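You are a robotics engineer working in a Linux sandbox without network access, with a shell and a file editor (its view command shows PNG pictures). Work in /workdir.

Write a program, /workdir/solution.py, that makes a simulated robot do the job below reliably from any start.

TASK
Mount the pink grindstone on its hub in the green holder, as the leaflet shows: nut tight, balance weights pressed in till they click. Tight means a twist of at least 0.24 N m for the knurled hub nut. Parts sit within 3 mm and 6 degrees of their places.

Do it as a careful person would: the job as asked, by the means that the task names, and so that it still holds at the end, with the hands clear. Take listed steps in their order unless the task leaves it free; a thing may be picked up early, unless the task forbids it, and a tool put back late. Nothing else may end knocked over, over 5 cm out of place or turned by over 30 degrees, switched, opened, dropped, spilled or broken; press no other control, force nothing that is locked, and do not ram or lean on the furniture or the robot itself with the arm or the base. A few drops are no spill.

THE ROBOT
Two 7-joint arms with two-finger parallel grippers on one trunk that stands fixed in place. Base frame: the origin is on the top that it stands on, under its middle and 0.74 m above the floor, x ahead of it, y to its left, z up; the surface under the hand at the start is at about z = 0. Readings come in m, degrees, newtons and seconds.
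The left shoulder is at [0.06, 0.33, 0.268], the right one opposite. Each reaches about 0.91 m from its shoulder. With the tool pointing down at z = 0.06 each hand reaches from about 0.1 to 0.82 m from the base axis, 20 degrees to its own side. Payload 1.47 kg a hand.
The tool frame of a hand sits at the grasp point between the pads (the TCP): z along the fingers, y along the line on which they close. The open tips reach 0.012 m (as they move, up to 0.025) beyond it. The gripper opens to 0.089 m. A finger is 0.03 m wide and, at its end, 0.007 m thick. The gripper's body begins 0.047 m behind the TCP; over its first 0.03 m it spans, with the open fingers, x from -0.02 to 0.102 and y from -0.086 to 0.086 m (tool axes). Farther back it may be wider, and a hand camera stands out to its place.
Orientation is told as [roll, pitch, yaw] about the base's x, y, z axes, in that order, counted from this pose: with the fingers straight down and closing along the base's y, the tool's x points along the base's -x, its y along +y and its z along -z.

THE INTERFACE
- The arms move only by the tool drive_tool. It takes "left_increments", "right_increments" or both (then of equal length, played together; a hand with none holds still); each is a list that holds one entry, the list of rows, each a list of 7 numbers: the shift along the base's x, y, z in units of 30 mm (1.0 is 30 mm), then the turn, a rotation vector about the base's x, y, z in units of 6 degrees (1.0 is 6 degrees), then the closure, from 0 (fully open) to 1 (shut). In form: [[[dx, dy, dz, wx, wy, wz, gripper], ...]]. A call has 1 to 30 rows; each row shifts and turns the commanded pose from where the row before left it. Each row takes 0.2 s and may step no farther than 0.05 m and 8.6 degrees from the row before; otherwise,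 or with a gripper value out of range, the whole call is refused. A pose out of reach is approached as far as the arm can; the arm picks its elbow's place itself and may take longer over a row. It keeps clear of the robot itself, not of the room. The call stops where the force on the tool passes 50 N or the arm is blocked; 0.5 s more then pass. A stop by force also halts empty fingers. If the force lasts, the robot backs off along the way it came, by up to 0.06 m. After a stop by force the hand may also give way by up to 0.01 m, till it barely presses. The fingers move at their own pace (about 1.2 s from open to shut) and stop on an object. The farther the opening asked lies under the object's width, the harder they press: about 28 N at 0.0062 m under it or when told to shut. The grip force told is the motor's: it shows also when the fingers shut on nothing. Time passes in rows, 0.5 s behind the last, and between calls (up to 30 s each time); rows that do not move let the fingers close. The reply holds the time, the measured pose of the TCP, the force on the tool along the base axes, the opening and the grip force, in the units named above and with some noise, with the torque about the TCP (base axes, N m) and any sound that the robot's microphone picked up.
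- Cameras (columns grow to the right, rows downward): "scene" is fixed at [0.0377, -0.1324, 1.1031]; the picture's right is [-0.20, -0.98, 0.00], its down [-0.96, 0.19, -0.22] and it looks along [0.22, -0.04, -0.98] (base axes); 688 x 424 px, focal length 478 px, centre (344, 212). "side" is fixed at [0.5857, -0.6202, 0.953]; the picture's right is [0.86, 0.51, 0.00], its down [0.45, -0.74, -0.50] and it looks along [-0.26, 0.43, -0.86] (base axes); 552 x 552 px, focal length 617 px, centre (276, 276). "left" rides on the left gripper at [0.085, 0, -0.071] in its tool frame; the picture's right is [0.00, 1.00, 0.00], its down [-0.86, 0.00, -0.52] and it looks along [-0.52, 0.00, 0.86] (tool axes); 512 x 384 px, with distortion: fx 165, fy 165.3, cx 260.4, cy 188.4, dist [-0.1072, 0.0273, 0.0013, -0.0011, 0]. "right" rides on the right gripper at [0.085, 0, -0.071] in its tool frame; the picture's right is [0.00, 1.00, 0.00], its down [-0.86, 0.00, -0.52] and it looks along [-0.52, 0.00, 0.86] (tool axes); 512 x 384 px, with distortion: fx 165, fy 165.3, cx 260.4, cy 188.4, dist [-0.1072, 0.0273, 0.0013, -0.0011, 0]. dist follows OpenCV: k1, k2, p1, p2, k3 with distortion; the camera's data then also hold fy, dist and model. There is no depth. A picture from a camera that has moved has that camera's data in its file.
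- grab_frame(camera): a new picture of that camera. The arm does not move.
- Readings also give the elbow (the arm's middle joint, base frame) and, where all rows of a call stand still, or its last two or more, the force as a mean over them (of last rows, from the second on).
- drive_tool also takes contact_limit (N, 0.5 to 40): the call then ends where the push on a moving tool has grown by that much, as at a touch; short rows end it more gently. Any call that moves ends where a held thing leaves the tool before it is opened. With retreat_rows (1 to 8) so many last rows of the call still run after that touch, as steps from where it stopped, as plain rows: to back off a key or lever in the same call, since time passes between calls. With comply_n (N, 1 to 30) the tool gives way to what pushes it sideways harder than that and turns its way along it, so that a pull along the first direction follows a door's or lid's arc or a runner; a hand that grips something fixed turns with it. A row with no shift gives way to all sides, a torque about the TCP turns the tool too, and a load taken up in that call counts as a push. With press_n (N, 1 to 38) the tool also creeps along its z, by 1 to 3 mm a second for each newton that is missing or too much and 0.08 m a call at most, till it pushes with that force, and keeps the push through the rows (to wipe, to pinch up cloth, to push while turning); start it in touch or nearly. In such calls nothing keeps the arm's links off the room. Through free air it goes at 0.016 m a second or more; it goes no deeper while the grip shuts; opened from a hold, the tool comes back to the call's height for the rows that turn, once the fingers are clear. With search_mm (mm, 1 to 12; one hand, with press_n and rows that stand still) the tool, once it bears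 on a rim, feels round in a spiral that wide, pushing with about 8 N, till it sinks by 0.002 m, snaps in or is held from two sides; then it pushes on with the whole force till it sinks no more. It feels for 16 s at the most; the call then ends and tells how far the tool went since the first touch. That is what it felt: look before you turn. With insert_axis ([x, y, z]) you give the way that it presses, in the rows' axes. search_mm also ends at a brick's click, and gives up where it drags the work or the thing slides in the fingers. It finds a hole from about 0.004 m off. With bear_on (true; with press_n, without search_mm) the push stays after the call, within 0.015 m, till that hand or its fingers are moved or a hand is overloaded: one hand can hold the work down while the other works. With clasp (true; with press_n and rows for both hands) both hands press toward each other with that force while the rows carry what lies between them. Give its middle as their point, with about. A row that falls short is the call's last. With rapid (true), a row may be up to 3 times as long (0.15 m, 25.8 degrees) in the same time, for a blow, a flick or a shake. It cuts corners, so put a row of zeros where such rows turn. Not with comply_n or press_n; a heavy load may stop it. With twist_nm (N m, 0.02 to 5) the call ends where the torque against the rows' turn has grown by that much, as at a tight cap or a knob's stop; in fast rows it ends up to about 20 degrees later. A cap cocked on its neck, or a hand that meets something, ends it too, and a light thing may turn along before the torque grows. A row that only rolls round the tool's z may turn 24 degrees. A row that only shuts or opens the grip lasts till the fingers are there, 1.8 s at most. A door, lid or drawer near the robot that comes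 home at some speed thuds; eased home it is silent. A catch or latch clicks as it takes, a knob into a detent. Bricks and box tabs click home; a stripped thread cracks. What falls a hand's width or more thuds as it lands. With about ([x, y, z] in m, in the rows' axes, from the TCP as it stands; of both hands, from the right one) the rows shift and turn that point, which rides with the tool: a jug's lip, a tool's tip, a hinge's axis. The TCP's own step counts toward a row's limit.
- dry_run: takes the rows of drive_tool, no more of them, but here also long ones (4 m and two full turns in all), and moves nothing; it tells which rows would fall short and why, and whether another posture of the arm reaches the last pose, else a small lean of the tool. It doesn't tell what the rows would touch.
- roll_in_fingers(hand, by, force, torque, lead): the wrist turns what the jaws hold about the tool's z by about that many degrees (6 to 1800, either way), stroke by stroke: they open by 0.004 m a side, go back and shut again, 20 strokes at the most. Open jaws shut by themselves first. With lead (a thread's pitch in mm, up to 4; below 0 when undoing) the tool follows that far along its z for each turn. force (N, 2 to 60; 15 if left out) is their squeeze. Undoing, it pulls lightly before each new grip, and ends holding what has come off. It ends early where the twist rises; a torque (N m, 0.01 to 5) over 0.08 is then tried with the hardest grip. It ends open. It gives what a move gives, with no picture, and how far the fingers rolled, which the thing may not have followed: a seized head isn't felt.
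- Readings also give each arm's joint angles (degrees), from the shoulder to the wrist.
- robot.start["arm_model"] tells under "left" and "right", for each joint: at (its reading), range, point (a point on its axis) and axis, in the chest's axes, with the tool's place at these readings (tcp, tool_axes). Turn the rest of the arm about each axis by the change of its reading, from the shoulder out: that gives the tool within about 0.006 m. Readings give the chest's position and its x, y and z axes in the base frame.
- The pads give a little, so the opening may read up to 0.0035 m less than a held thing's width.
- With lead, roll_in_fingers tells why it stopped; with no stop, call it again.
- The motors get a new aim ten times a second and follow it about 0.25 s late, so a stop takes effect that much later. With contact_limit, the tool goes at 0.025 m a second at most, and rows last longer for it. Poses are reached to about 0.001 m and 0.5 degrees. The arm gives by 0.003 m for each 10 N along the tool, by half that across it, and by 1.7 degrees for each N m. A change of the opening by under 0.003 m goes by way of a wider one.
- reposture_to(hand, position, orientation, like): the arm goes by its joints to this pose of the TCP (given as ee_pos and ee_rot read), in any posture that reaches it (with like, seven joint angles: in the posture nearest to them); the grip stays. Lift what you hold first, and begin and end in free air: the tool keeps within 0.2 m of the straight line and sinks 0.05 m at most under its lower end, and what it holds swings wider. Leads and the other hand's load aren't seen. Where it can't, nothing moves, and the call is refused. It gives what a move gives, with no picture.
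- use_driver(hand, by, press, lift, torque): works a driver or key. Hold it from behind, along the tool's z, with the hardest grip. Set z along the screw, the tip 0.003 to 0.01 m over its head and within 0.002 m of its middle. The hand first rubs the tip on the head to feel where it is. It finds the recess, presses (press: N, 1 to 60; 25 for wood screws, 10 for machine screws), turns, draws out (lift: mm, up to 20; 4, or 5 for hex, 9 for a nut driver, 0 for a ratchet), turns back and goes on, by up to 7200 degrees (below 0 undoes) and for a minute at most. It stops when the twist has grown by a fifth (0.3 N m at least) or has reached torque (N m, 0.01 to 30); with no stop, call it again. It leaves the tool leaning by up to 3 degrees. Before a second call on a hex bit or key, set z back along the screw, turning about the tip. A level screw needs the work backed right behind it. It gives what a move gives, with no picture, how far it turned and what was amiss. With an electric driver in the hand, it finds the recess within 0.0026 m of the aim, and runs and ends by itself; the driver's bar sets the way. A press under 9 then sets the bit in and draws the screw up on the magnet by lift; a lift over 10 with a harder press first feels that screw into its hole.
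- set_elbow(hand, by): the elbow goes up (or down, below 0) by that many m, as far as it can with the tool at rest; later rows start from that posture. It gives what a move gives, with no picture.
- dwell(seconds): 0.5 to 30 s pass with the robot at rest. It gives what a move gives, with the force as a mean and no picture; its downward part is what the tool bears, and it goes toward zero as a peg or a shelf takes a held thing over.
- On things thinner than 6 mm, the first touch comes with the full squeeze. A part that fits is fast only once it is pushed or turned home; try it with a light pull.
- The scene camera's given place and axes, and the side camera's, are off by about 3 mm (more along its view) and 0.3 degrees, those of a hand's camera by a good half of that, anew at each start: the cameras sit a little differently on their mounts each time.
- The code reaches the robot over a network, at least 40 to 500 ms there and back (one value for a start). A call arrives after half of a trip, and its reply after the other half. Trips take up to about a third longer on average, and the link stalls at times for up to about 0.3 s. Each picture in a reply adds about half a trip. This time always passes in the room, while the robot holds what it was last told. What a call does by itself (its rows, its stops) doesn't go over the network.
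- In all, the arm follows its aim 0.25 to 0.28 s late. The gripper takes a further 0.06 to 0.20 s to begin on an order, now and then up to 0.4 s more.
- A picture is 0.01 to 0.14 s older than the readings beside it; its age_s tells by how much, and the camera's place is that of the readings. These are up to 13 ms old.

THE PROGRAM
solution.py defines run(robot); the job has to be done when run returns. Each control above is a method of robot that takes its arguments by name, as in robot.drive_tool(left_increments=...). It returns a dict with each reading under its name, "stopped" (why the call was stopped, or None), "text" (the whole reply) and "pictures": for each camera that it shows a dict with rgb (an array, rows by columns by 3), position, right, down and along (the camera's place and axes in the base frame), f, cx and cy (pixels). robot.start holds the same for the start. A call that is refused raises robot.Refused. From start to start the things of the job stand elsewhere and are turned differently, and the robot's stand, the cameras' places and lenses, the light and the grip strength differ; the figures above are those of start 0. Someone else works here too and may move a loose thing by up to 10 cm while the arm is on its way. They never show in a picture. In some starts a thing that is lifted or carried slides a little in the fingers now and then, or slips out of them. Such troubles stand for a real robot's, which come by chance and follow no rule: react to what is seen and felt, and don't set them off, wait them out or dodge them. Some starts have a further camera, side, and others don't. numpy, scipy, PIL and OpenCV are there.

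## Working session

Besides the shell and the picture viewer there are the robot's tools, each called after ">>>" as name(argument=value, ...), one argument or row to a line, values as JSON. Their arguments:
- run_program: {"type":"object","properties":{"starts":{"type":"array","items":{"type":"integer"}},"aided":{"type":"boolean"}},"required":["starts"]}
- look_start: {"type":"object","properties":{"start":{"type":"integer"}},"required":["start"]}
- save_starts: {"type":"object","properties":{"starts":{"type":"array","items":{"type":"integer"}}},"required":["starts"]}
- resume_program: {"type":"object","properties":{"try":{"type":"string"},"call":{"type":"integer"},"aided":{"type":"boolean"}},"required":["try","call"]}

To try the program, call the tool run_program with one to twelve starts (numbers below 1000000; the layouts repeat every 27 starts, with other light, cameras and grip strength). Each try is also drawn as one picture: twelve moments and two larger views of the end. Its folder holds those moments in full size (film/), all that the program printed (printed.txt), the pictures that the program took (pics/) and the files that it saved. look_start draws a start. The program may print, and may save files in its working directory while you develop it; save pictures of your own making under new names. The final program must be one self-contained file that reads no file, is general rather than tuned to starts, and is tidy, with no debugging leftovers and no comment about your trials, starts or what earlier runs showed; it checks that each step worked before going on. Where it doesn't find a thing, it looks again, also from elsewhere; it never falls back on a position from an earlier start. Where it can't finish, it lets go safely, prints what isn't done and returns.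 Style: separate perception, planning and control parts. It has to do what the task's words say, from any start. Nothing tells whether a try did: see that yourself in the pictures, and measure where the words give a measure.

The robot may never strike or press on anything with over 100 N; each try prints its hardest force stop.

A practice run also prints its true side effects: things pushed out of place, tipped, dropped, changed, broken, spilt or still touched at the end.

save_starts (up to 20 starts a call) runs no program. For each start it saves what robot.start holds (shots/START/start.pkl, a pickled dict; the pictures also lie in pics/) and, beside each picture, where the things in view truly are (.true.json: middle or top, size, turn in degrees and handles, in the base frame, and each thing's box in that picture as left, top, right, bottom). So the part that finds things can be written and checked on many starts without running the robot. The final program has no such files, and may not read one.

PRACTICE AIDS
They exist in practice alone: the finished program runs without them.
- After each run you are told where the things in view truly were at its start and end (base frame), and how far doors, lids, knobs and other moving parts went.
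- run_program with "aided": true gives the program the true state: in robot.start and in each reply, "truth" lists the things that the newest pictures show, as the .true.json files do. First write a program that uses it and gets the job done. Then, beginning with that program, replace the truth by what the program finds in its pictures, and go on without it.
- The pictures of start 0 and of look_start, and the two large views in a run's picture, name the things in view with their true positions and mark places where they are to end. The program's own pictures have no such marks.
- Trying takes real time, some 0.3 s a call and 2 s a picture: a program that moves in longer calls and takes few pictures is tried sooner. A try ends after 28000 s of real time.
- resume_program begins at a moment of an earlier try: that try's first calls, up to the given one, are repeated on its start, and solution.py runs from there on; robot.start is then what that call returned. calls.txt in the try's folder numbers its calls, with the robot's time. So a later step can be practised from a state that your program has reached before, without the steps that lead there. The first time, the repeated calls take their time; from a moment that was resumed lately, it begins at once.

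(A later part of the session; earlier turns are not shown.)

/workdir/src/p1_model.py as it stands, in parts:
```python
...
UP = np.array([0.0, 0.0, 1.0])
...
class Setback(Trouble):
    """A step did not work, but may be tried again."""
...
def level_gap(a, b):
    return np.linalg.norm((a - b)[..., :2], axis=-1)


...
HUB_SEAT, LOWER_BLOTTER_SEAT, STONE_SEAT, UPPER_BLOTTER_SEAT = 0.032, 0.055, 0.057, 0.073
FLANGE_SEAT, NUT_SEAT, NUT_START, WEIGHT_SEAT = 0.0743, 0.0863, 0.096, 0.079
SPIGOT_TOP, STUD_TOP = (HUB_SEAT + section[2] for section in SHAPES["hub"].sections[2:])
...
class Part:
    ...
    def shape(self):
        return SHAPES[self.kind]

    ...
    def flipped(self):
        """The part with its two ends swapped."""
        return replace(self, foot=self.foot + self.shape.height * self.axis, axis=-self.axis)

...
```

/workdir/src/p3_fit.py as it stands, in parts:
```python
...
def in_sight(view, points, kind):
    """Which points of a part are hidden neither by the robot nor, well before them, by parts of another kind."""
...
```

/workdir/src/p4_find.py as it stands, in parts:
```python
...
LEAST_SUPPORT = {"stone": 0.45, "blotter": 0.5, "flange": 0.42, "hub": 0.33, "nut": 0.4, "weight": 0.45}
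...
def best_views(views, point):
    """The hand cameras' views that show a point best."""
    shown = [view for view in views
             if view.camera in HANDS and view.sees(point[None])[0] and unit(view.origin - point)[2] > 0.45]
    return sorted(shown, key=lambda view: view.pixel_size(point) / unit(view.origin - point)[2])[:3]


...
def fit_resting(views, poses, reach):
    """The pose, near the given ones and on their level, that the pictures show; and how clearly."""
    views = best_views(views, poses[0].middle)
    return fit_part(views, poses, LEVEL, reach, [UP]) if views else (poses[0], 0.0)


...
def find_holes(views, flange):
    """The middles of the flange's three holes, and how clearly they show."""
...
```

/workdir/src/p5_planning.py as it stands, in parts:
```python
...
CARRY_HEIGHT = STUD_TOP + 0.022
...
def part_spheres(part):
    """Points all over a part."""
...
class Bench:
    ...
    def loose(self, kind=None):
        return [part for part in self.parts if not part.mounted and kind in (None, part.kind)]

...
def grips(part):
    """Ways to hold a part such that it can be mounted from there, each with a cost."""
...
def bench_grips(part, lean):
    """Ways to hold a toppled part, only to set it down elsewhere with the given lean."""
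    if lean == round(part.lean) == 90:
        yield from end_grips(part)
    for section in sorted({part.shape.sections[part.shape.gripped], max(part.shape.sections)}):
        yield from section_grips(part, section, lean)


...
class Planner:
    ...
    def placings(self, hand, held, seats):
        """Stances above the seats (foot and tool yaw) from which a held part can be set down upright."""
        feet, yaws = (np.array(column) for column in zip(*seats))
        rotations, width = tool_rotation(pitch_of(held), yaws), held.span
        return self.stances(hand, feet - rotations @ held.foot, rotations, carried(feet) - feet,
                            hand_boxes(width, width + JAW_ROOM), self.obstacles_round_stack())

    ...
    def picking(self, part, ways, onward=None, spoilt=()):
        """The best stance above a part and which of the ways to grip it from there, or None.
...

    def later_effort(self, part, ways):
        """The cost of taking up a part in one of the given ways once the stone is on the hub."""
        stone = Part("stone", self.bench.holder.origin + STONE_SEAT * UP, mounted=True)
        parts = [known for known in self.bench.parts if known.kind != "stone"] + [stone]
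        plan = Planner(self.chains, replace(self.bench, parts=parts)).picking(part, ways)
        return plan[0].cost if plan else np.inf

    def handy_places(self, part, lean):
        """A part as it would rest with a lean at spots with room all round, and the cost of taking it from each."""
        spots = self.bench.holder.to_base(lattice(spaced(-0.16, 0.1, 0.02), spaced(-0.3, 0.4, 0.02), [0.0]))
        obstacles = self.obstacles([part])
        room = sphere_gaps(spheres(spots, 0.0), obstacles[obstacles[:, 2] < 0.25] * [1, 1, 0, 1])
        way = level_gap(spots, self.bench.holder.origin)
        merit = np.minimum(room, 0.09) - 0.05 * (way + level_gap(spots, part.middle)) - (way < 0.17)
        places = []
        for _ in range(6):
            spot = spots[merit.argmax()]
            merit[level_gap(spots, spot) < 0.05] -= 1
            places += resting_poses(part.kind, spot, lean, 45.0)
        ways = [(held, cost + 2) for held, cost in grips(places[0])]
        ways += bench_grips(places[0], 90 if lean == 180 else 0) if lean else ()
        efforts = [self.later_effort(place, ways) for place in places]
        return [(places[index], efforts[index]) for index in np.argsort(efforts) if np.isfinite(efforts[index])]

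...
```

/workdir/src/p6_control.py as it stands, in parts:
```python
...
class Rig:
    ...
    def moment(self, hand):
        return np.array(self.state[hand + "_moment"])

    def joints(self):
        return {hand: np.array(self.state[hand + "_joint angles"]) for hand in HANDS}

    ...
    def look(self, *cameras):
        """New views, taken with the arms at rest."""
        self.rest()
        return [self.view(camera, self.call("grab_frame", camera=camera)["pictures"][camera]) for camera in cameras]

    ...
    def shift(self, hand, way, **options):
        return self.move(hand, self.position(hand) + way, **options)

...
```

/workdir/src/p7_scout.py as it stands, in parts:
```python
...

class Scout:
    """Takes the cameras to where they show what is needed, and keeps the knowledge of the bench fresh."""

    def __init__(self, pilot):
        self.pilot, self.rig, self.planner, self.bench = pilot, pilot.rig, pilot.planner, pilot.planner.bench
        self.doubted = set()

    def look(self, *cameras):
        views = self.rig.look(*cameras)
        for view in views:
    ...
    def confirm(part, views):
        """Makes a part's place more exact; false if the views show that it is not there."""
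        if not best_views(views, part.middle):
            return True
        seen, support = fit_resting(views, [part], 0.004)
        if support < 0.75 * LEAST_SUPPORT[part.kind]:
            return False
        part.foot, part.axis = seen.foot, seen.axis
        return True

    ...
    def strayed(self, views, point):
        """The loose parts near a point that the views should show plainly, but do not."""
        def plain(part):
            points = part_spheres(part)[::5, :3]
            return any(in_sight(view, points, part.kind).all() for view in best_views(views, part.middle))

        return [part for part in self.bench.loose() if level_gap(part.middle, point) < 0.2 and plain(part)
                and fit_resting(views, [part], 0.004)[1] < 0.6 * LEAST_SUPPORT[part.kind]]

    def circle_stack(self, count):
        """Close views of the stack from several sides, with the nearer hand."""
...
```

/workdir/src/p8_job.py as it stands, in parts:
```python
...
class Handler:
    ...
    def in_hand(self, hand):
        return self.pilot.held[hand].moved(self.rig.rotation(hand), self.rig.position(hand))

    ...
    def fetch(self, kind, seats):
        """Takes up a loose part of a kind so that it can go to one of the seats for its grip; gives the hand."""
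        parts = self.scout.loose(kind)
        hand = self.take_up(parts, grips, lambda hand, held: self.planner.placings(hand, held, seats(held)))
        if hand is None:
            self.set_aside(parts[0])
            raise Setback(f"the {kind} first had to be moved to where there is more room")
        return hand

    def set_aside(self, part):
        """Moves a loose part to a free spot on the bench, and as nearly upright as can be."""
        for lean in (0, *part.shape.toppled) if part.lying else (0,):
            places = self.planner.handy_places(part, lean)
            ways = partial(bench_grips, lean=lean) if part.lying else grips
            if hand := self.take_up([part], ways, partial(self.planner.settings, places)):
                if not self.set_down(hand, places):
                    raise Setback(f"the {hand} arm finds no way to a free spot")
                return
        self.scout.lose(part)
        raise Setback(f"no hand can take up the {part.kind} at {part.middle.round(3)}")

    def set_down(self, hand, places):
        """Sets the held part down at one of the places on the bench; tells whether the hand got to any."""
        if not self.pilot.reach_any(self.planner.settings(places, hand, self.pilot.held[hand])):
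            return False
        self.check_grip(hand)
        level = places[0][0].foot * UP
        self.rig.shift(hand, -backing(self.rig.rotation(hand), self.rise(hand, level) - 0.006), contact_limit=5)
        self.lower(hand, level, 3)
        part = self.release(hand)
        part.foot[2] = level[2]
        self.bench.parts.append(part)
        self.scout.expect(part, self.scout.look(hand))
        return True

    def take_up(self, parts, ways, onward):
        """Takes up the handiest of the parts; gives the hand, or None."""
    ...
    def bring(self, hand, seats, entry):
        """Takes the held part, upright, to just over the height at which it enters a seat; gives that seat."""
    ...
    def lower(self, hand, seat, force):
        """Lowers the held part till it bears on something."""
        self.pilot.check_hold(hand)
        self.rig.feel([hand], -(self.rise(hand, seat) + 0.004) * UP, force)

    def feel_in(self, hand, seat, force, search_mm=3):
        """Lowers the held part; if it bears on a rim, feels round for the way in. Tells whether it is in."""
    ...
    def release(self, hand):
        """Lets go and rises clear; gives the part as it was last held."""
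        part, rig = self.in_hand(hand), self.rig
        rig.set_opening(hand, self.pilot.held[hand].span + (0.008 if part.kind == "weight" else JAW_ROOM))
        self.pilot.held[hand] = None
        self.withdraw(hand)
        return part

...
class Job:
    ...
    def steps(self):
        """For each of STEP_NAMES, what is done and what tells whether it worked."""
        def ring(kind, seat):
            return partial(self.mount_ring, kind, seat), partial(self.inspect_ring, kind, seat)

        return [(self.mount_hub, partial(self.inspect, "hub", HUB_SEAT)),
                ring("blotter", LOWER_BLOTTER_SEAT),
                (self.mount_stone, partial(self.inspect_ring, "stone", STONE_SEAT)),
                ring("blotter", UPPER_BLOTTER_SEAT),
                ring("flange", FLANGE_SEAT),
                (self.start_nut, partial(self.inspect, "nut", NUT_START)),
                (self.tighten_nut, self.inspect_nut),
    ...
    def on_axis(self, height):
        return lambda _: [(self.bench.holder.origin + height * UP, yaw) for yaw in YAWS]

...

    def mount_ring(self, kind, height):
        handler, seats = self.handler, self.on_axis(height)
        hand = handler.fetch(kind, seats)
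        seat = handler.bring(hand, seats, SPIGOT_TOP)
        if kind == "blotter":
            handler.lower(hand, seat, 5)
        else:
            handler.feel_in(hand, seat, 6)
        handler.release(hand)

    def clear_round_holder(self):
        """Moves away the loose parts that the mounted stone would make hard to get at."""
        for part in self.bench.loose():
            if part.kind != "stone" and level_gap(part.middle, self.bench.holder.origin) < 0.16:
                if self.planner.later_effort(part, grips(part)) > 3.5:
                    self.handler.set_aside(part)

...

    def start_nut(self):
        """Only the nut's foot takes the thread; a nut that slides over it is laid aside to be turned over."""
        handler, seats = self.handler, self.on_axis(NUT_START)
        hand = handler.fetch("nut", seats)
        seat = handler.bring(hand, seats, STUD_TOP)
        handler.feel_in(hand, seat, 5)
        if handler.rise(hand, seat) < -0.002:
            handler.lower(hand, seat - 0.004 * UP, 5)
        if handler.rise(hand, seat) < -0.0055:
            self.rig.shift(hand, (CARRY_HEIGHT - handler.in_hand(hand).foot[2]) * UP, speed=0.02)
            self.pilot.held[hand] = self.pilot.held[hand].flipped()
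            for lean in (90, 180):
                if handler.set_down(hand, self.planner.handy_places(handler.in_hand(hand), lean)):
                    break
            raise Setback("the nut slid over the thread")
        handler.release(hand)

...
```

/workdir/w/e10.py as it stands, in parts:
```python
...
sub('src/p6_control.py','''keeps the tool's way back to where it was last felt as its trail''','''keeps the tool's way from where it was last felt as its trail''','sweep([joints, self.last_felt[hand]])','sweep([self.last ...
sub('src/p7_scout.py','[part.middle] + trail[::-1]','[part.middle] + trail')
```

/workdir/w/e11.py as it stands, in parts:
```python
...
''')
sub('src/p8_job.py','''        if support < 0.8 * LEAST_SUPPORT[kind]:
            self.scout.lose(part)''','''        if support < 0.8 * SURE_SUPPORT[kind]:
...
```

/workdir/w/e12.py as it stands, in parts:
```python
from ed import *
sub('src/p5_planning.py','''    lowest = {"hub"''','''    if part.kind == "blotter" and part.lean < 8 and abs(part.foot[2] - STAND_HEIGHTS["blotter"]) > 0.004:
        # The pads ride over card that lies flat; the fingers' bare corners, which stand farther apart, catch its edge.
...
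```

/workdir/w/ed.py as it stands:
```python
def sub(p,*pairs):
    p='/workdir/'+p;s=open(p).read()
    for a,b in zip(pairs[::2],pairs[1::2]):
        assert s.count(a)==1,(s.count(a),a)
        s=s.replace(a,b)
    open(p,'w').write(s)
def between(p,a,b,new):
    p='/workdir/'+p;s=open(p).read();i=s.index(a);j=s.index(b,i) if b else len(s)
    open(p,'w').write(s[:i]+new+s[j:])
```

```bash
cd /workdir; cat src/p6_control.py; sed -n 1,175p src/p1_model.py
```

```text
# ======================================================================================
# Control: the robot's moves and readings
# ======================================================================================

ROW_SECONDS, ROW_SHIFT, ROW_TURN, MOST_ROWS = 0.2, 0.03, 6.0, 30
LOST_TOUCH = "the held thing left the tool"


def eased(count):
    """Shares of a way, row by row, that start and end gently and then rest for a row."""
    share = np.append(np.arange(1, count + 1) / count, 1.0)
    return share * share * (3 - 2 * share)


class Rig:
    """The robot with its latest readings."""

    def __init__(self, robot):
        self.robot, self.state = robot, robot.start
        self.chains = {hand: Chain(robot.start, hand) for hand in HANDS}
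        self.asked_opening = {hand: self.opening(hand) for hand in HANDS}
        self.mounts = {hand: self.mount(hand, robot.start["pictures"][hand]) for hand in HANDS}
        self.mount_errors, self.bench_colours = {}, {}
        self.sounds = []

    def position(self, hand):
        return np.array(self.state[hand + "_ee_pos"])

    def rotation(self, hand):
        return Rotation.from_euler("xyz", self.state[hand + "_ee_rot"], degrees=True).as_matrix() @ TOOL_DOWN

    def pose(self, hand):
        return self.position(hand), self.rotation(hand)

    def opening(self, hand):
        return float(np.clip(self.state[hand + "_gripper_width"], 0, FULL_OPENING))

    def force(self, hand):
        return np.array(self.state[hand + "_contact_force"])

    def moment(self, hand):
        return np.array(self.state[hand + "_moment"])

    def joints(self):
        return {hand: np.array(self.state[hand + "_joint angles"]) for hand in HANDS}

    def stance(self, hand):
        return Stance(hand, *self.pose(hand), self.joints()[hand])

    def call(self, control, **arguments):
        """Calls a control, keeps its readings and sounds, and gives its reply."""
        reply = getattr(self.robot, control)(**arguments)
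        self.state = {**self.state, **reply}
        self.sounds += [line for line in reply["text"].splitlines() if line.startswith("heard")]
        return reply

    def mount(self, hand, picture):
        """The place and the axes of a hand's camera in the tool's axes."""
        position, rotation = self.pose(hand)
        return np.array([picture["position"] - position] + [picture[axis] for axis in CAMERA_AXES]) @ rotation

    def view(self, camera, picture):
        if camera in HANDS:
            position, rotation = self.pose(camera)
            offset, *axes = self.mounts[camera] @ rotation.T
            picture = {**picture, **dict(zip(CAMERA_AXES, axes)), "position": position + offset}
        links = np.vstack([MAST] + [np.vstack([self.chains[hand].column, self.chains[hand].links(joints)[0]])
                                    for hand, joints in self.joints().items()])
        hands = [(*self.pose(hand), hand_boxes(self.opening(hand), self.opening(hand))) for hand in HANDS]
        view = View(camera, picture, links, hands, self.bench_colours.get(camera))
        self.bench_colours[camera] = view.bench_colour
        view.remount(self.mount_errors.get(camera, np.zeros(6)))
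        return view

    def look(self, *cameras):
        """New views, taken with the arms at rest."""
        self.rest()
        return [self.view(camera, self.call("grab_frame", camera=camera)["pictures"][camera]) for camera in cameras]

    def rest(self, seconds=0.5):
        self.call("dwell", seconds=seconds)

    def rows(self, hand, positions, rotations):
        """The rows that take a hand from where it is through the given poses."""
        positions = np.vstack([self.position(hand), positions])
        rotations = np.concatenate([self.rotation(hand)[None], rotations])
        turns = Rotation.from_matrix(rotations[1:] @ rotations[:-1].transpose(0, 2, 1)).as_rotvec(degrees=True)
        closure = np.full(len(turns), 1 - self.asked_opening[hand] / FULL_OPENING)
        return np.column_stack([np.diff(positions, axis=0) / ROW_SHIFT, turns / ROW_TURN, closure]).tolist()

    def follow(self, paths, **options):
        """Takes each hand along its path of poses; gives the reason if that was stopped."""
        rows = {hand: self.rows(hand, *path) for hand, path in paths.items()}
        for first in range(0, len(next(iter(rows.values()))), MOST_ROWS):
            batch = {hand + "_increments": [rows[hand][first:first + MOST_ROWS]] for hand in rows}
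            stopped = self.call("drive_tool", **batch, **options)["stopped"]
            if stopped:
                return stopped
        return None

    def line(self, hand, position, rotation, shares):
        start, axes = self.pose(hand)
        twist = np.zeros(3) if rotation is None else Rotation.from_matrix(rotation @ axes.T).as_rotvec(degrees=True)
        return start + np.outer(shares, position - start), turn(np.outer(shares, twist)) @ axes

    def move(self, hand, position, rotation=None, speed=0.1, **options):
        """A straight move that starts and ends gently."""
        angle = 0.0 if rotation is None else Rotation.from_matrix(rotation @ self.rotation(hand).T).magnitude()
        count = max(np.linalg.norm(position - self.position(hand)) / (speed * ROW_SECONDS), np.degrees(angle) / 4.5)
        return self.follow({hand: self.line(hand, position, rotation, eased(int(count) + 2))}, **options)

    def align(self, hand, position, rotation, speed=0.1, **options):
        """A move, and further ones that take out what the arm has lagged behind."""
        for _ in range(3):
            stopped = self.move(hand, position, rotation, speed, **options)
            if stopped or np.linalg.norm((position - self.position(hand)) * [1, 1, 0.6]) < 0.0008:
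                break
        return stopped

    def shift(self, hand, way, **options):
        return self.move(hand, self.position(hand) + way, **options)

    def move_both(self, ways, speed, **options):
        """Shifts both hands together, each by its own way."""
        shares = eased(int(max(map(np.linalg.norm, ways.values())) / (speed * ROW_SECONDS)) + 2)
        return self.follow({hand: self.line(hand, self.position(hand) + ways[hand], None, np.append(shares, 1.0))
                            for hand in HANDS}, **options)

    def carrying(self, centre, way, twist, speed):
        """The paths on which both hands move as one body that shifts by a way and turns about a centre."""
        shares = eased(int(max(np.linalg.norm(way) / (speed * ROW_SECONDS), np.linalg.norm(twist) / 2.5)) + 2)
        turns, centres = turn(np.outer(shares, twist)), centre + np.outer(shares, way)
        return {hand: (centres + turns @ (self.position(hand) - centre), turns @ self.rotation(hand)) for hand in HANDS}

    def feel(self, hands, way, force, speed=0.008):
        """Moves hands at an even pace till a touch; gives the reason if that was stopped."""
        count = int(np.linalg.norm(way) / (speed * ROW_SECONDS)) + 1
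        shares = np.arange(1, count + 1) / count
        paths = {hand: self.line(hand, self.position(hand) + way, None, shares) for hand in hands}
        return self.follow(paths, contact_limit=force)

    def stand(self, hand, count, **options):
        """Rows that do not move."""
        return self.follow({hand: self.line(hand, self.position(hand), None, np.ones(count))}, **options)

    def set_opening(self, hand, opening):
        opening = float(np.clip(opening, 0, FULL_OPENING))
        if abs(opening - self.asked_opening[hand]) > 1e-4:
            self.asked_opening[hand] = opening
            self.stand(hand, 1)

    def screw(self, hand, torque):
        """Rolls a nut down its thread till something stops it; tells whether that was the torque."""
        for _ in range(5):
            stopped = self.call("roll_in_fingers", hand=hand, by=1800, force=20, torque=torque,
                                lead=THREAD_LEAD_MM)["stopped"]
            if stopped:
                break
        self.asked_opening[hand] = self.opening(hand)
        return "rose to the torque" in (stopped or "")

    def heard_click(self):
        """Whether a catch has snapped in, and not popped out again, since the sounds were cleared."""
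        catches = [sound for sound in self.sounds if "snap" in sound or "pop" in sound]
        return bool(catches) and catches[-1].rfind("snap") > catches[-1].rfind("pop")

    def reaches(self, poses):
        """Whether the robot itself finds straight moves of the hands to their poses within its reach."""
        rows = {hand + "_increments": [self.rows(hand, *self.line(hand, *pose, np.linspace(0.1, 1, 10)))]
                for hand, pose in poses.items()}
        return "every row is in reach" in self.robot.dry_run(**rows)["text"]

    def reposture(self, stance):
        """Goes to a stance by the joints; tells whether the robot took that on."""
        hand = stance.hand
        angles = Rotation.from_matrix(stance.rotation @ TOOL_DOWN).as_euler("xyz", degrees=True)
        try:
            self.call("reposture_to", hand=hand, position=stance.position.tolist(),
                      orientation=angles.tolist(), like=stance.joints.tolist())
        except self.robot.Refused:
            return False
        return True

    def feel_way(self, stance):
        """Takes the tool slowly along the way that the joints would make to a stance, till any touch."""
        joints = self.joints()[stance.hand]
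        count = int(np.abs(stance.joints - joints).sum() / 2.5) + 2
        positions, rotations, _, _ = self.chains[stance.hand].forward(np.linspace(joints, stance.joints, count))
        positions += np.linspace(self.position(stance.hand) - positions[0], stance.position - positions[-1], count)
        self.follow({stance.hand: (positions, rotations)}, contact_limit=10)
        return True

    def is_at(self, stance):
        return (np.linalg.norm(self.position(stance.hand) - stance.position) < 0.005
                and alike(self.stance(stance.hand), stance))


class Pilot:
    """Takes the arms from stance to stance, and keeps track of what they hold."""

    def __init__(self, rig, planner):
        self.rig, self.planner = rig, planner
        self.held = dict.fromkeys(HANDS)
        self.last_felt, self.trail = rig.joints(), []

    def reach(self, goal, other_stays=False):
        """Goes to a stance; tells whether the hand got there."""
        hand, rig = goal.hand, self.rig
        for travel in (rig.reposture, rig.feel_way):
            idle = self.planner.arm_spheres(other(hand), rig.joints()[other(hand)])
            routes = self.planner.routes(rig.stance(hand), goal, rig.opening(hand), self.held[hand],
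                                         idle if other_stays else idle[:0])
            for route in itertools.islice(routes, 6):
                swept = self.planner.arm_spheres(hand, sweep([stance.joints for stance in [rig.stance(hand)] + route]))
                if (other_stays or self.make_way(other(hand), swept)) and travel(route[0]):
                    for before, stance in zip(route, route[1:]):
                        self.check_hold(hand)
                        if not (rig.is_at(before) and travel(stance)):
                            break
                    self.check_hold(hand)
                    if rig.is_at(goal):
                        return True
                    break
        return False

    def reach_any(self, stances, other_stays=False):
        """Goes to the cheapest of the stances that can be reached; gives it, or None."""
        ranked = by_cost(stances, self.rig.joints())
        return next((stance for stance in ranked[:5] if self.reach(stance, other_stays)), None)

    def holds(self, hand):
        """Whether the opening still fits the held part."""
        return -0.0024 < self.rig.opening(hand) - self.held[hand].span < 0.003

    def check_hold(self, hand):
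        """If the held part is gone, keeps the tool's way from where it was last felt as its trail."""
        joints = self.rig.joints()[hand]
        if self.held[hand] and not self.holds(hand):
            self.trail = list(self.rig.chains[hand].forward(sweep([self.last_felt[hand], joints]))[0])
            raise Setback(f"the {self.held[hand].kind} slipped out of the {hand} hand")
        self.last_felt[hand] = joints

    def make_way(self, hand, needed):
        """Moves an idle arm aside if it is near the space that the other one needs; tells whether that is free."""
        def room(stance):
            return min(sphere_gaps(self.planner.arm_spheres(hand, stance.joints), needed).min(), 0.12)

        needed = np.vstack([needed, needed - [0, 0, 0.1, 0]])
        present = room(self.rig.stance(hand))
        if present < 0.05:
            self.reach_any([replace(rest, cost=rest.cost - 30 * room(rest)) for rest in self.planner.rests(hand)
                            if room(rest) > max(present + 0.01, -0.02)], other_stays=True)
        return room(self.rig.stance(hand)) > -0.025
"""Mounts a grindstone on its hub in the holder, in the order of the leaflet:
hub, blotter, stone, blotter, outer flange, nut, three balance weights.

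The file has five parts: model, perception, planning, control and the job itself.
Lengths are in metres and angles in degrees, in the robot's base frame unless said otherwise.
"""
import contextlib
import itertools
from dataclasses import dataclass, field, replace
from functools import partial

import cv2
import numpy as np
from scipy import ndimage
from scipy.optimize import least_squares
from scipy.spatial.distance import cdist
from scipy.spatial.transform import Rotation

# ======================================================================================
# Model: the parts, the bench and the robot
# ======================================================================================

HANDS = ("left", "right")
UP = np.array([0.0, 0.0, 1.0])
TOOL_DOWN = np.diag([-1.0, 1.0, -1.0])


class Trouble(Exception):
    """The job cannot go on; the message tells what was seen or felt."""


class Setback(Trouble):
    """A step did not work, but may be tried again."""


def unit(vectors):
    return vectors / np.maximum(np.linalg.norm(vectors, axis=-1, keepdims=True), 1e-12)


def heading(angle):
    """Level unit vector(s) at an angle from the base's x."""
    angle = np.radians(angle)
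    return np.stack([np.cos(angle), np.sin(angle), np.zeros_like(angle)], axis=-1)


def azimuth(vector):
    return np.degrees(np.arctan2(vector[..., 1], vector[..., 0]))


def wrap(angle, period=360.0):
    return (angle + period / 2) % period - period / 2


def turn(vector):
    """Rotation matrix of a rotation vector."""
    return Rotation.from_rotvec(np.array(vector, float), degrees=True).as_matrix()


def tool_rotation(pitch, yaw):
    """Tool axes with a level closing line; a positive pitch raises the hand's camera."""
    return turn(np.multiply.outer(yaw, UP)) @ turn([0, pitch, 0]) @ TOOL_DOWN


def level_gap(a, b):
    return np.linalg.norm((a - b)[..., :2], axis=-1)


def lattice(*ranges):
    """All combinations of the values given for each coordinate, one to a row."""
    return np.stack(np.meshgrid(*ranges, indexing="ij"), axis=-1).reshape(-1, len(ranges))


def spaced(low, high, step):
    return np.linspace(low, high, int(np.ceil((high - low) / step - 1e-9)) + 1)


def other(hand):
    return HANDS[1 - HANDS.index(hand)]


@dataclass(frozen=True)
class Shape:
    """A turned part: its sections as (radius, bottom, top) from the foot up, and its bore's radius.

    `gripped` is the section that the fingers hold; `toppled` are the leans at which it rests if it falls over.
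    """
    sections: tuple
    bore: float = 0.0
    gripped: int = 0
    toppled: tuple = ()

    @property
    def radius(self):
        return max(section[0] for section in self.sections)

    @property
    def height(self):
        return self.sections[-1][2]

    @property
    def grip_width(self):
        return 2 * self.sections[self.gripped][0]

    def rest_height(self, lean):
        """How high the middle of the foot is over the lowest point."""
        sine, cosine = np.sin(np.radians(lean)), np.cos(np.radians(lean))
        return max(radius * sine - height * cosine for radius, *ends in self.sections for height in ends)


SHAPES = {
    "hub": Shape(((0.0165, 0.0, 0.012), (0.029, 0.012, 0.023), (0.0125, 0.023, 0.049),
                  (0.006, 0.049, 0.069)), gripped=2, toppled=(35, 90, 116)),
    "blotter": Shape(((0.029, 0.0, 0.002),), bore=0.013),
    "stone": Shape(((0.075, 0.0, 0.016),), bore=0.013),
    "flange": Shape(((0.029, 0.0, 0.012),), bore=0.013),
    "nut": Shape(((0.0145, 0.0, 0.018),), bore=0.0063, toppled=(90,)),
    "weight": Shape(((0.003, 0.0, 0.006), (0.006, 0.006, 0.023)), gripped=1, toppled=(90,)),
}
COUNTS = {"stone": 1, "blotter": 2, "flange": 1, "hub": 1, "nut": 1, "weight": 3}
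STAND_HEIGHTS = {"stone": 0.030, "blotter": 0.020}

PLATE_HALF, PLATE_TOP = 0.055, 0.010
COLLAR_HALF, COLLAR_TOP = 0.0282, 0.044
HOLE_CIRCLE = 0.022
THREAD_LEAD_MM = 1.75

# Heights of the parts' feet in the finished stack.
HUB_SEAT, LOWER_BLOTTER_SEAT, STONE_SEAT, UPPER_BLOTTER_SEAT = 0.032, 0.055, 0.057, 0.073
FLANGE_SEAT, NUT_SEAT, NUT_START, WEIGHT_SEAT = 0.0743, 0.0863, 0.096, 0.079
SPIGOT_TOP, STUD_TOP = (HUB_SEAT + section[2] for section in SHAPES["hub"].sections[2:])

LEAFLET_WIDTH, LEAFLET_LENGTH, LEAFLET_SLOPE = 0.42, 0.305, 60.5
# The bench top around the holder: towards the wall behind the leaflet, and to the left.
BENCH_DEPTH, BENCH_WIDTH = (-0.38, 0.45), (-0.60, 0.64)


@dataclass(eq=False)
class Part:
    """Where a part is believed to be: the middle of its foot and its axis from there.

    `span` is its width between the fingers that hold it.
    """
    kind: str
    foot: np.ndarray
    axis: np.ndarray = field(default_factory=UP.copy)
    mounted: bool = False
    span: float = 0.0

    @property
    def shape(self):
        return SHAPES[self.kind]

    @property
    def middle(self):
        return self.foot + self.axis * self.shape.height / 2

    @property
    def lean(self):
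        return np.degrees(np.arctan2(level_gap(self.axis, 0), self.axis[2]))

    @property
    def lying(self):
        return self.lean > 45

    @property
    def ground(self):
        """The height of its lowest point."""
        return self.foot[2] - self.shape.rest_height(self.lean)

    @property
    def frame(self):
        """The least rotation that takes the base's z to the part's axis."""
        return turn(heading(azimuth(self.axis) + 90) * self.lean)

    def moved(self, rotation, shift):
```

```bash
cd /workdir; cat w/ed.py w/build.sh; cat w/sm.py; cat w/drop.py; cat w/trace.py
```

```text
def sub(p,*pairs):
    p='/workdir/'+p;s=open(p).read()
    for a,b in zip(pairs[::2],pairs[1::2]):
        assert s.count(a)==1,(s.count(a),a)
        s=s.replace(a,b)
    open(p,'w').write(s)
def between(p,a,b,new):
    p='/workdir/'+p;s=open(p).read();i=s.index(a);j=s.index(b,i) if b else len(s)
    open(p,'w').write(s[:i]+new+s[j:])
#!/bin/bash
cd /workdir; cat src/p[0-9]*.py "$@" > solution.py; python3 -m py_compile solution.py && wc -l solution.py
import sys,glob,re
for d in sorted(glob.glob(f'/workdir/runs/{sys.argv[1]}_start*'),key=lambda d:int(d.split('start')[-1])):
    o=[]
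    for l in open(d+'/log.txt'):
        l=l.strip()
        if l.startswith('## Done'): o.append('|')
        elif l.startswith('## Setback'): o.append('{'+l[12:70]+'}')
        elif l.startswith('##'): o.append('{'+l[3:90]+'}')
        elif l.startswith('>> grasp'): m=re.search(r'\[(\w\w).*?; (\w).*pitch (-?\d+)',l);o.append(m[1]+':'+m[2]+m[3])
        elif l.startswith('>> take'): o.append('st:'+re.search(r'touch=([-.\d]+)',l)[1])
        elif l.startswith('<<') and l.endswith('False'): o.append('!'+l.split()[1])
        elif l.startswith(('>> set_aside','>> search','>> press','>> feel_way')): o.append(l.split()[1])
        elif 'search_mm' in l: o.append('srch')
        elif l.startswith('> heard'): o.append('('+l[9:]+')')
        elif l.startswith('HELD'):
            m=re.search(r'moved \[(.*?)\]',l);v=max(abs(float(x)) for x in m[1].split())
            if v>1.5: o.append('slid%.0f'%v)
        elif l.startswith('REFUSED'): o.append('REF')
        elif 'STOP' in l and not re.search('force on the tool|sank|twist at|torque grew|held thing',l): o.append('STOP:'+l.split('STOP')[1][:60])
        elif 'Traceback' in l: o.append('CRASH')
    print(d.split('start')[-1],*o)
DROP = {}
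_reach = Pilot.reach
def _w(self, goal, other_stays=False):
    DROP['pilot'] = self; return _reach(self, goal, other_stays)
Pilot.reach = _w
_rep = Rig.reposture
def _w(rig, stance):
    hand = stance.hand; held = DROP['pilot'].held[hand]
    if 'rng' not in DROP:
        DROP['rng'] = rng = np.random.default_rng(int(rig.robot.start['pictures']['scene']['rgb'].sum()))
        DROP['todo'] = list(rng.choice(['hub', 'blotter', 'nut', 'weight', 'flange'], 2, False, [.2, .35, .15, .15, .15]))
    rng = DROP['rng']
    if held and held.kind in DROP['todo']:
        u = rng.uniform(0.0, 1.0); q0 = rig.joints()[hand]; q = q0 + u * (stance.joints - q0)
        p, R, _, _ = rig.chains[hand].forward(np.array([q, q + 0.05 * (stance.joints - q0)]))
        if _rep(rig, Stance(hand, p[0], R[0], q)):
            DROP['todo'].remove(held.kind); ask = rig.asked_opening[hand]
            way = unit((p[1] - p[0]) * [1, 1, 0]) * rng.uniform(0.0, 0.06)
            print(f'DROP {held.kind} {u:.2f} {rig.position(hand).round(2)}')
            rig.asked_opening[hand] = min(held.span + 0.008, FULL_OPENING)
            rig.follow({hand: rig.line(hand, rig.position(hand) + way, None, np.array([.25, .5, .75, 1]))})
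            rig.set_opening(hand, ask)
    return _rep(rig, stance)
Rig.reposture = _w

def _tr(kind, near):
    T = [t for t in DBG['truth'] or [] if KIND.get(t['name']) == kind]
    if not T: return ''
    t = min(T, key=lambda t: np.linalg.norm(t['centre'] - near))
    return f"ERR {((near - t['centre']) * 1000).round(1)} tilt {t['tilt']} yaw {t['yaw']}"
def _ps(p): return f"{p.kind} {(p.foot * 1000).round(1)} ax {np.degrees(p.axis[:2]).round(1)}"
def _wrapfit(name):
    f = globals()[name]
    def _w(*a, **k):
        r = f(*a, **k)
        who = traceback.extract_stack()[-2].name
        if who not in ('find_parts', 'fit_resting', 'fit_held', 'fit_stacked') and not (who in ('strayed', '<listcomp>') and r[1] > 0.8 * LEAST_SUPPORT[r[0].kind]):
            log('   FIT', who, _ps(r[0]), 's%.2f' % r[1], _tr(r[0].kind, r[0].middle))
        return r
    globals()[name] = _w
for _n in ('fit_resting', 'fit_held', 'fit_stacked', 'fit_part'): _wrapfit(_n)
def _show(x):
    if isinstance(x, Part): return _ps(x)
    if isinstance(x, Stance): return f"{x.hand} {(x.position * 1000).round()} yaw {wrap(azimuth(x.rotation[:, 1]) - 90):.0f} pitch {np.degrees(np.arctan2(x.rotation[2, 0], -x.rotation[2, 2])):.0f} c{x.cost:.1f}"
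    if isinstance(x, (list, tuple)): return '[' + '; '.join(map(_show, x)) + ']'
    if isinstance(x, View): return 'v%d' % x.id
    if isinstance(x, (float, np.floating)): return '%.4f' % x
    return str(x) if isinstance(x, (str, int, bool, np.bool_, np.ndarray, Cradle, type(None))) else '.'
def _wrapm(cls, name, before=True):
    f = getattr(cls, name) if cls else globals()[name]
    def _w(*a, **k):
        if before: log('>>', name, _show(a[1:]))
        r = f(*a, **k)
        if r is not None: log('<<', name, _show(r))
        return r
    setattr(cls, name, _w) if cls else globals().__setitem__(name, _w)
for _c, _ns in ((Handler, 'grasp set_aside release press'), (Rig, 'feel_way'), (Scout, 'search_near search_bench'), (Bench, 'note'), (StoneBearer, 'take'), (Job, 'inspect inspect_weight inspect_nut press_home')):
    for _n in _ns.split(): _wrapm(_c, _n)
for _c, _ns in ((Handler, 'rise'), (None, 'find_holes')):
    for _n in _ns.split(): _wrapm(_c, _n, False)
_cal = calibrate
def calibrate(views, holder):
    r = _cal(views, holder); log('CALIB', r)
    pickle.dump(dict(holder=(r[0].origin, r[0].yaw), errors=r[1]), open('calib.pkl', 'wb'))
    return r
_cg = Handler.check_grip
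def _w(self, hand):
    h = self.pilot.held[hand]; _cg(self, hand); g = self.pilot.held[hand]
    log('   HELD', h.kind, 'moved', ((g.middle - h.middle) * 1000).round(1), 'pitch %.1f -> %.1f' % (pitch_of(h), pitch_of(g)), 'before:', _tr(h.kind, h.moved(self.rig.rotation(hand), self.rig.position(hand)).middle))
Handler.check_grip = _w
def print(*a):
    log('##', *a)
    if not str(a[0]).lower().startswith('done'): builtins.print(*a)
_run = run
def run(robot):
    try: _run(robot)
    except Exception:
        log(traceback.format_exc()); builtins.print('CRASH', traceback.format_exc().splitlines()[-1])
```

```bash
cd /workdir/w; cat > e1.py <<'EOF'
from ed import *
sub('src/p7_scout.py',
'''        if not best_views(views, part.middle):
            return True
        seen, support = fit_resting(views, [part], 0.004)
        if support < 0.75 * LEAST_SUPPORT[part.kind]:
            return False
''','''        seen, support = fit_resting(views, [part], 0.004)
        if support < 0.75 * LEAST_SUPPORT[part.kind]:
            return share_in_sight(views, part) < 0.4
''',
'''        def plain(part):
            points = part_spheres(part)[::5, :3]
            return any(in_sight(view, points, part.kind).all() for view in best_views(views, part.middle))

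        return [part for part in self.bench.loose() if level_gap(part.middle, point) < 0.2 and plain(part)
                and fit_resting(views, [part], 0.004)[1] < 0.6 * LEAST_SUPPORT[part.kind]]
''','''        return [part for part in self.bench.loose()
                if level_gap(part.middle, point) < 0.2 and share_in_sight(views, part) == 1
                and fit_resting(views, [part], 0.004)[1] < 0.6 * LEAST_SUPPORT[part.kind]]
''',
'''class Scout:
''','''def share_in_sight(views, part):
    """How much of a part the best of the views would show, if it were where it is thought to be."""
    points = part_spheres(part)[::5, :3]
    return max((in_sight(view, points, part.kind).mean() for view in best_views(views, part.middle)), default=0.0)


class Scout:
''')
sub('src/p5_planning.py',
'''    def later_effort(self, part, ways):
''','''    def later_effort(self, part, ways, onward=None):
''',
'''.picking(part, ways)
''','''.picking(part, ways, onward)
''',
'''    def handy_places(self, part, lean):
        """A part as it would rest with a lean at spots with room all round, and the cost of taking it from each."""
''','''    def handy_places(self, part, lean, onward=None):
        """A part as it would rest with a lean at spots with room all round, and the cost of going on from each."""
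''',
'''        ways = [(held, cost + 2) for held, cost in grips(places[0])]
        ways += bench_grips(places[0], 90 if lean == 180 else 0) if lean else ()
        efforts = [self.later_effort(place, ways) for place in places]
''','''        courses = [([(held, cost + 2) for held, cost in grips(places[0])], onward and cache(onward))]
        if lean:
            next_lean = 90 if lean == 180 else 0
            courses.append((list(bench_grips(places[0], next_lean)),
                            cache(partial(self.settings, self.handy_places(part, next_lean, onward)))))
        efforts = [min(self.later_effort(place, *course) for course in courses) for place in places]
''')
sub('src/p1_model.py','from functools import partial','from functools import cache, partial')
sub('src/p6_control.py',
'''    def moment(self, hand):
        return np.array(self.state[hand + "_moment"])

''','',
'''        self.last_felt, self.trail = rig.joints(), []
''','''        self.last_felt, self.trail, self.slipped_kinds = rig.joints(), [], set()
''',
'''            raise Setback(f"the {self.held[hand].kind} slipped''','''            self.slipped_kinds.add(self.held[hand].kind)
            raise Setback(f"the {self.held[hand].kind} slipped''')
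sub('src/p8_job.py',
'''        parts = self.scout.loose(kind)
        hand = self.take_up(parts, grips, lambda hand, held: self.planner.placings(hand, held, seats(held)))
        if hand is None:
            self.set_aside(parts[0])
''','''        def onward(hand, held):
            return self.planner.placings(hand, held, seats(held))

        parts = self.scout.loose(kind)
        hand = self.take_up(parts, grips, onward)
        if hand is None:
            self.set_aside(parts[0], onward)
''',
'''    def set_aside(self, part):
''','''    def set_aside(self, part, onward=None):
''',
'''        for lean in (0, *part.shape.toppled) if part.lying else (0,):
            places = self.planner.handy_places(part, lean)
''','''        for lean in sorted({0, 90, *part.shape.toppled}) if part.lying else (0,):
            places = self.planner.handy_places(part, lean, onward)
''',
'''    def set_down(self, hand, places):
''','''    def turn_over(self, hand):
        """Lays aside a part that proves to be upside down in the hand, to be taken up the right way later."""
        self.rig.shift(hand, (CARRY_HEIGHT - self.in_hand(hand).foot[2]) * UP, speed=0.02)
        self.pilot.held[hand] = self.pilot.held[hand].flipped()
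        for lean in (90, 180):
            if self.set_down(hand, self.planner.handy_places(self.in_hand(hand), lean)):
                return

    def set_down(self, hand, places):
''',
'''            self.rig.shift(hand, (CARRY_HEIGHT - handler.in_hand(hand).foot[2]) * UP, speed=0.02)
            self.pilot.held[hand] = self.pilot.held[hand].flipped()
            for lean in (90, 180):
                if handler.set_down(hand, self.planner.handy_places(handler.in_hand(hand), lean)):
                    break
''','''            handler.turn_over(hand)
''',
'''        def ring(kind, seat):
            return partial(self.mount_ring, kind, seat), partial(self.inspect_ring, kind, seat)

        return [(self.mount_hub, partial(self.inspect, "hub", HUB_SEAT)),
                ring("blotter", LOWER_BLOTTER_SEAT),
                (self.mount_stone, partial(self.inspect_ring, "stone", STONE_SEAT)),
                ring("blotter", UPPER_BLOTTER_SEAT),
                ring("flange", FLANGE_SEAT),
''','''        def blotter(seat):
            return partial(self.mount_blotter, seat), partial(self.inspect_ring, "blotter", seat)

        return [(self.mount_hub, partial(self.inspect, "hub", HUB_SEAT)),
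                blotter(LOWER_BLOTTER_SEAT),
                (self.mount_stone, partial(self.inspect_ring, "stone", STONE_SEAT)),
                blotter(UPPER_BLOTTER_SEAT),
                (self.mount_flange, partial(self.inspect_ring, "flange", FLANGE_SEAT)),
''')
between('src/p8_job.py','    def mount_ring(','    def clear_round_holder','''    def mount_blotter(self, height):
        handler, seats = self.handler, self.on_axis(height)
        hand = handler.fetch("blotter", seats)
        handler.lower(hand, handler.bring(hand, seats, SPIGOT_TOP), 5)
        handler.release(hand)

''')
sub('src/p8_job.py','''    def start_nut(self):
''','''    def mount_flange(self):
        """A flange that has fallen may have landed with its holes down."""
        handler, seats = self.handler, self.on_axis(FLANGE_SEAT)
        hand = handler.fetch("flange", seats)
        seat = handler.bring(hand, seats, SPIGOT_TOP)
        if "flange" in self.pilot.slipped_kinds and find_holes(self.scout.look(hand), handler.in_hand(hand))[1] < 0.07:
            handler.turn_over(hand)
            raise Setback("the flange showed no holes on top")
        handler.feel_in(hand, seat, 6)
        handler.release(hand)

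    def start_nut(self):
''')
EOF
python3 e1.py; python3 --version; grep -n "moment" ../src/*.py dbg.py fake.py | head; cat dbg.py; cat c29.py
```

```text
Python 3.13.15
dbg.py:29:              (np.array(r[h + '_ee_pos']) * 1000).round(1), r[h + '_ee_rot'], 'F', r[h + '_contact_force'], 'Mz', r[h + '_moment'][2], 'w', r[h + '_gripper_width'], r[h + '_gripper_force'],
fake.py:14:            r.update({h+'_ee_pos':s.p[h].copy(),h+'_ee_rot':Rotation.from_matrix(s.R[h]@TOOL_DOWN).as_euler('xyz',degrees=True),h+'_gripper_width':s.w[h],h+'_gripper_force':20.,h+'_contact_force':-7*s.R[h][:,2],h+'_moment':np.array([0,0,0.3]),h+'_joint angles':s.q[h]})

# ---- development wrapper ----
import pickle, time, traceback, builtins
np.set_printoptions(precision=4, suppress=True, linewidth=220)
DBG = {'n': 0, 'calls': 0, 'truth': {}, 'tag': '', 'cpu': time.process_time()}
def log(*a):
    with open('log.txt', 'a') as f: builtins.print(*a, file=f)
def print(*a):
    log('##', *a); builtins.print(*a)
_call, _view = Rig.call, Rig.view
def _where():
    return '/'.join(f.name for f in traceback.extract_stack() if f.name not in ('run', '<module>', '_dview', '_where', 'look', '<listcomp>', '<lambda>', '_w', 'main', '_dcall') and 'solution' in f.filename)
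def _dcall(self, control, **a):
    cpu = time.process_time() - DBG['cpu']
    if cpu > 3: log('   cpu %.1f' % cpu)
    try:
        r = _call(self, control, **a)
    except self.robot.Refused as e:
        log('   REFUSED', control, a if control != 'drive_tool' else '', str(e)[:300]); raise
    finally: DBG['cpu'] = time.process_time()
    DBG['calls'] += 1
    if control == 'grab_frame':
        DBG['truth'] = r.get('truth')
        return r
    hs = [h for h in HANDS if h + '_increments' in a or a.get('hand') == h]
    if hs: DBG['hs'] = hs
    for h in DBG.get('hs', []):
        log(f"   {r['time_s']:6.1f} {control[:5]} {h[0]}", ' '.join(f'{k}={v}' for k, v in a.items() if not k.endswith('ments') and k not in ('hand', 'position', 'orientation', 'like', 'about', 'insert_axis', 'seconds')),
              (np.array(r[h + '_ee_pos']) * 1000).round(1), r[h + '_ee_rot'], 'F', r[h + '_contact_force'], 'Mz', r[h + '_moment'][2], 'w', r[h + '_gripper_width'], r[h + '_gripper_force'],
              ('dq%.0f' % np.abs(np.array(a['like']) - r[h + '_joint angles']).max()) if 'like' in a else '', 'STOP ' + r['stopped'][:160] if r['stopped'] else '')
    for l in r['text'].split('\n'):
        if l and not l.startswith(('left_', 'right_', 'chest', 'time_s', 'stopped')) and 'joints allow' not in l: log('      >', l[:250])
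    return r
def _dview(self, camera, picture):
    v = _view(self, camera, picture)
    truth = DBG['truth'] if DBG['calls'] else self.robot.start.get('truth')
    v.id = DBG['n']; DBG['n'] += 1; v.truth = truth
    p = {k: x for k, x in picture.items() if k != 'rgb'}; p['png'] = cv2.imencode('.png', picture['rgb'])[1].tobytes()
    p['position'] = v.given_origin; p.update(zip(CAMERA_AXES, v.given_axes))
    tag = DBG['tag'] or _where()
    pickle.dump(dict(camera=camera, picture=p, links=v.links, hands=v.hands, colour=v.bench_colour, error=self.mount_errors.get(camera), truth=truth, tag=tag, time=self.state['time_s']), open(f'v{v.id:03d}.pkl', 'wb'))
    log(f'   view {v.id} {camera} {tag}')
    return v
Rig.call, Rig.view = _dcall, _dview
KIND = {'wheel hub': 'hub', 'blue card blotter': 'blotter', 'pink grindstone': 'stone', 'outer flange': 'flange', 'knurled hub nut': 'nut', 'brass balance weight': 'weight'}
def truepart(t):
    k = KIND[t['name']]; c = np.array(t['centre'])
    if t['tilt'] > 45:
        ax = heading(float(t['yaw']) - 90); return Part(k, c - ax * SHAPES[k].height / 2, ax)
    return Part(k, np.array([c[0], c[1], t['foot_top_z'][0]]))
from off import *
import re
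o=[]
for d in sorted(glob.glob('/workdir/runs/02[358]_*')+glob.glob('/workdir/runs/019_*')):
    txt=open(d+'/log.txt').read()
    M=list(re.finditer(r'view (\d+) \S+ \S+\n\s+FIT check_grip flange \[(.*?)\] ax \[(.*?)\].*tilt (\d+)',txt))
    if not M: continue
    V,E=loadviews(d);V={v.id:v for v in V}
    m=M[0];o.append((round(float(find_holes([V[int(m[1])]],Part('flange',np.array(m[2].split(),float)/1000))[1]),2),int(m[4])))
print(sorted(o))
```

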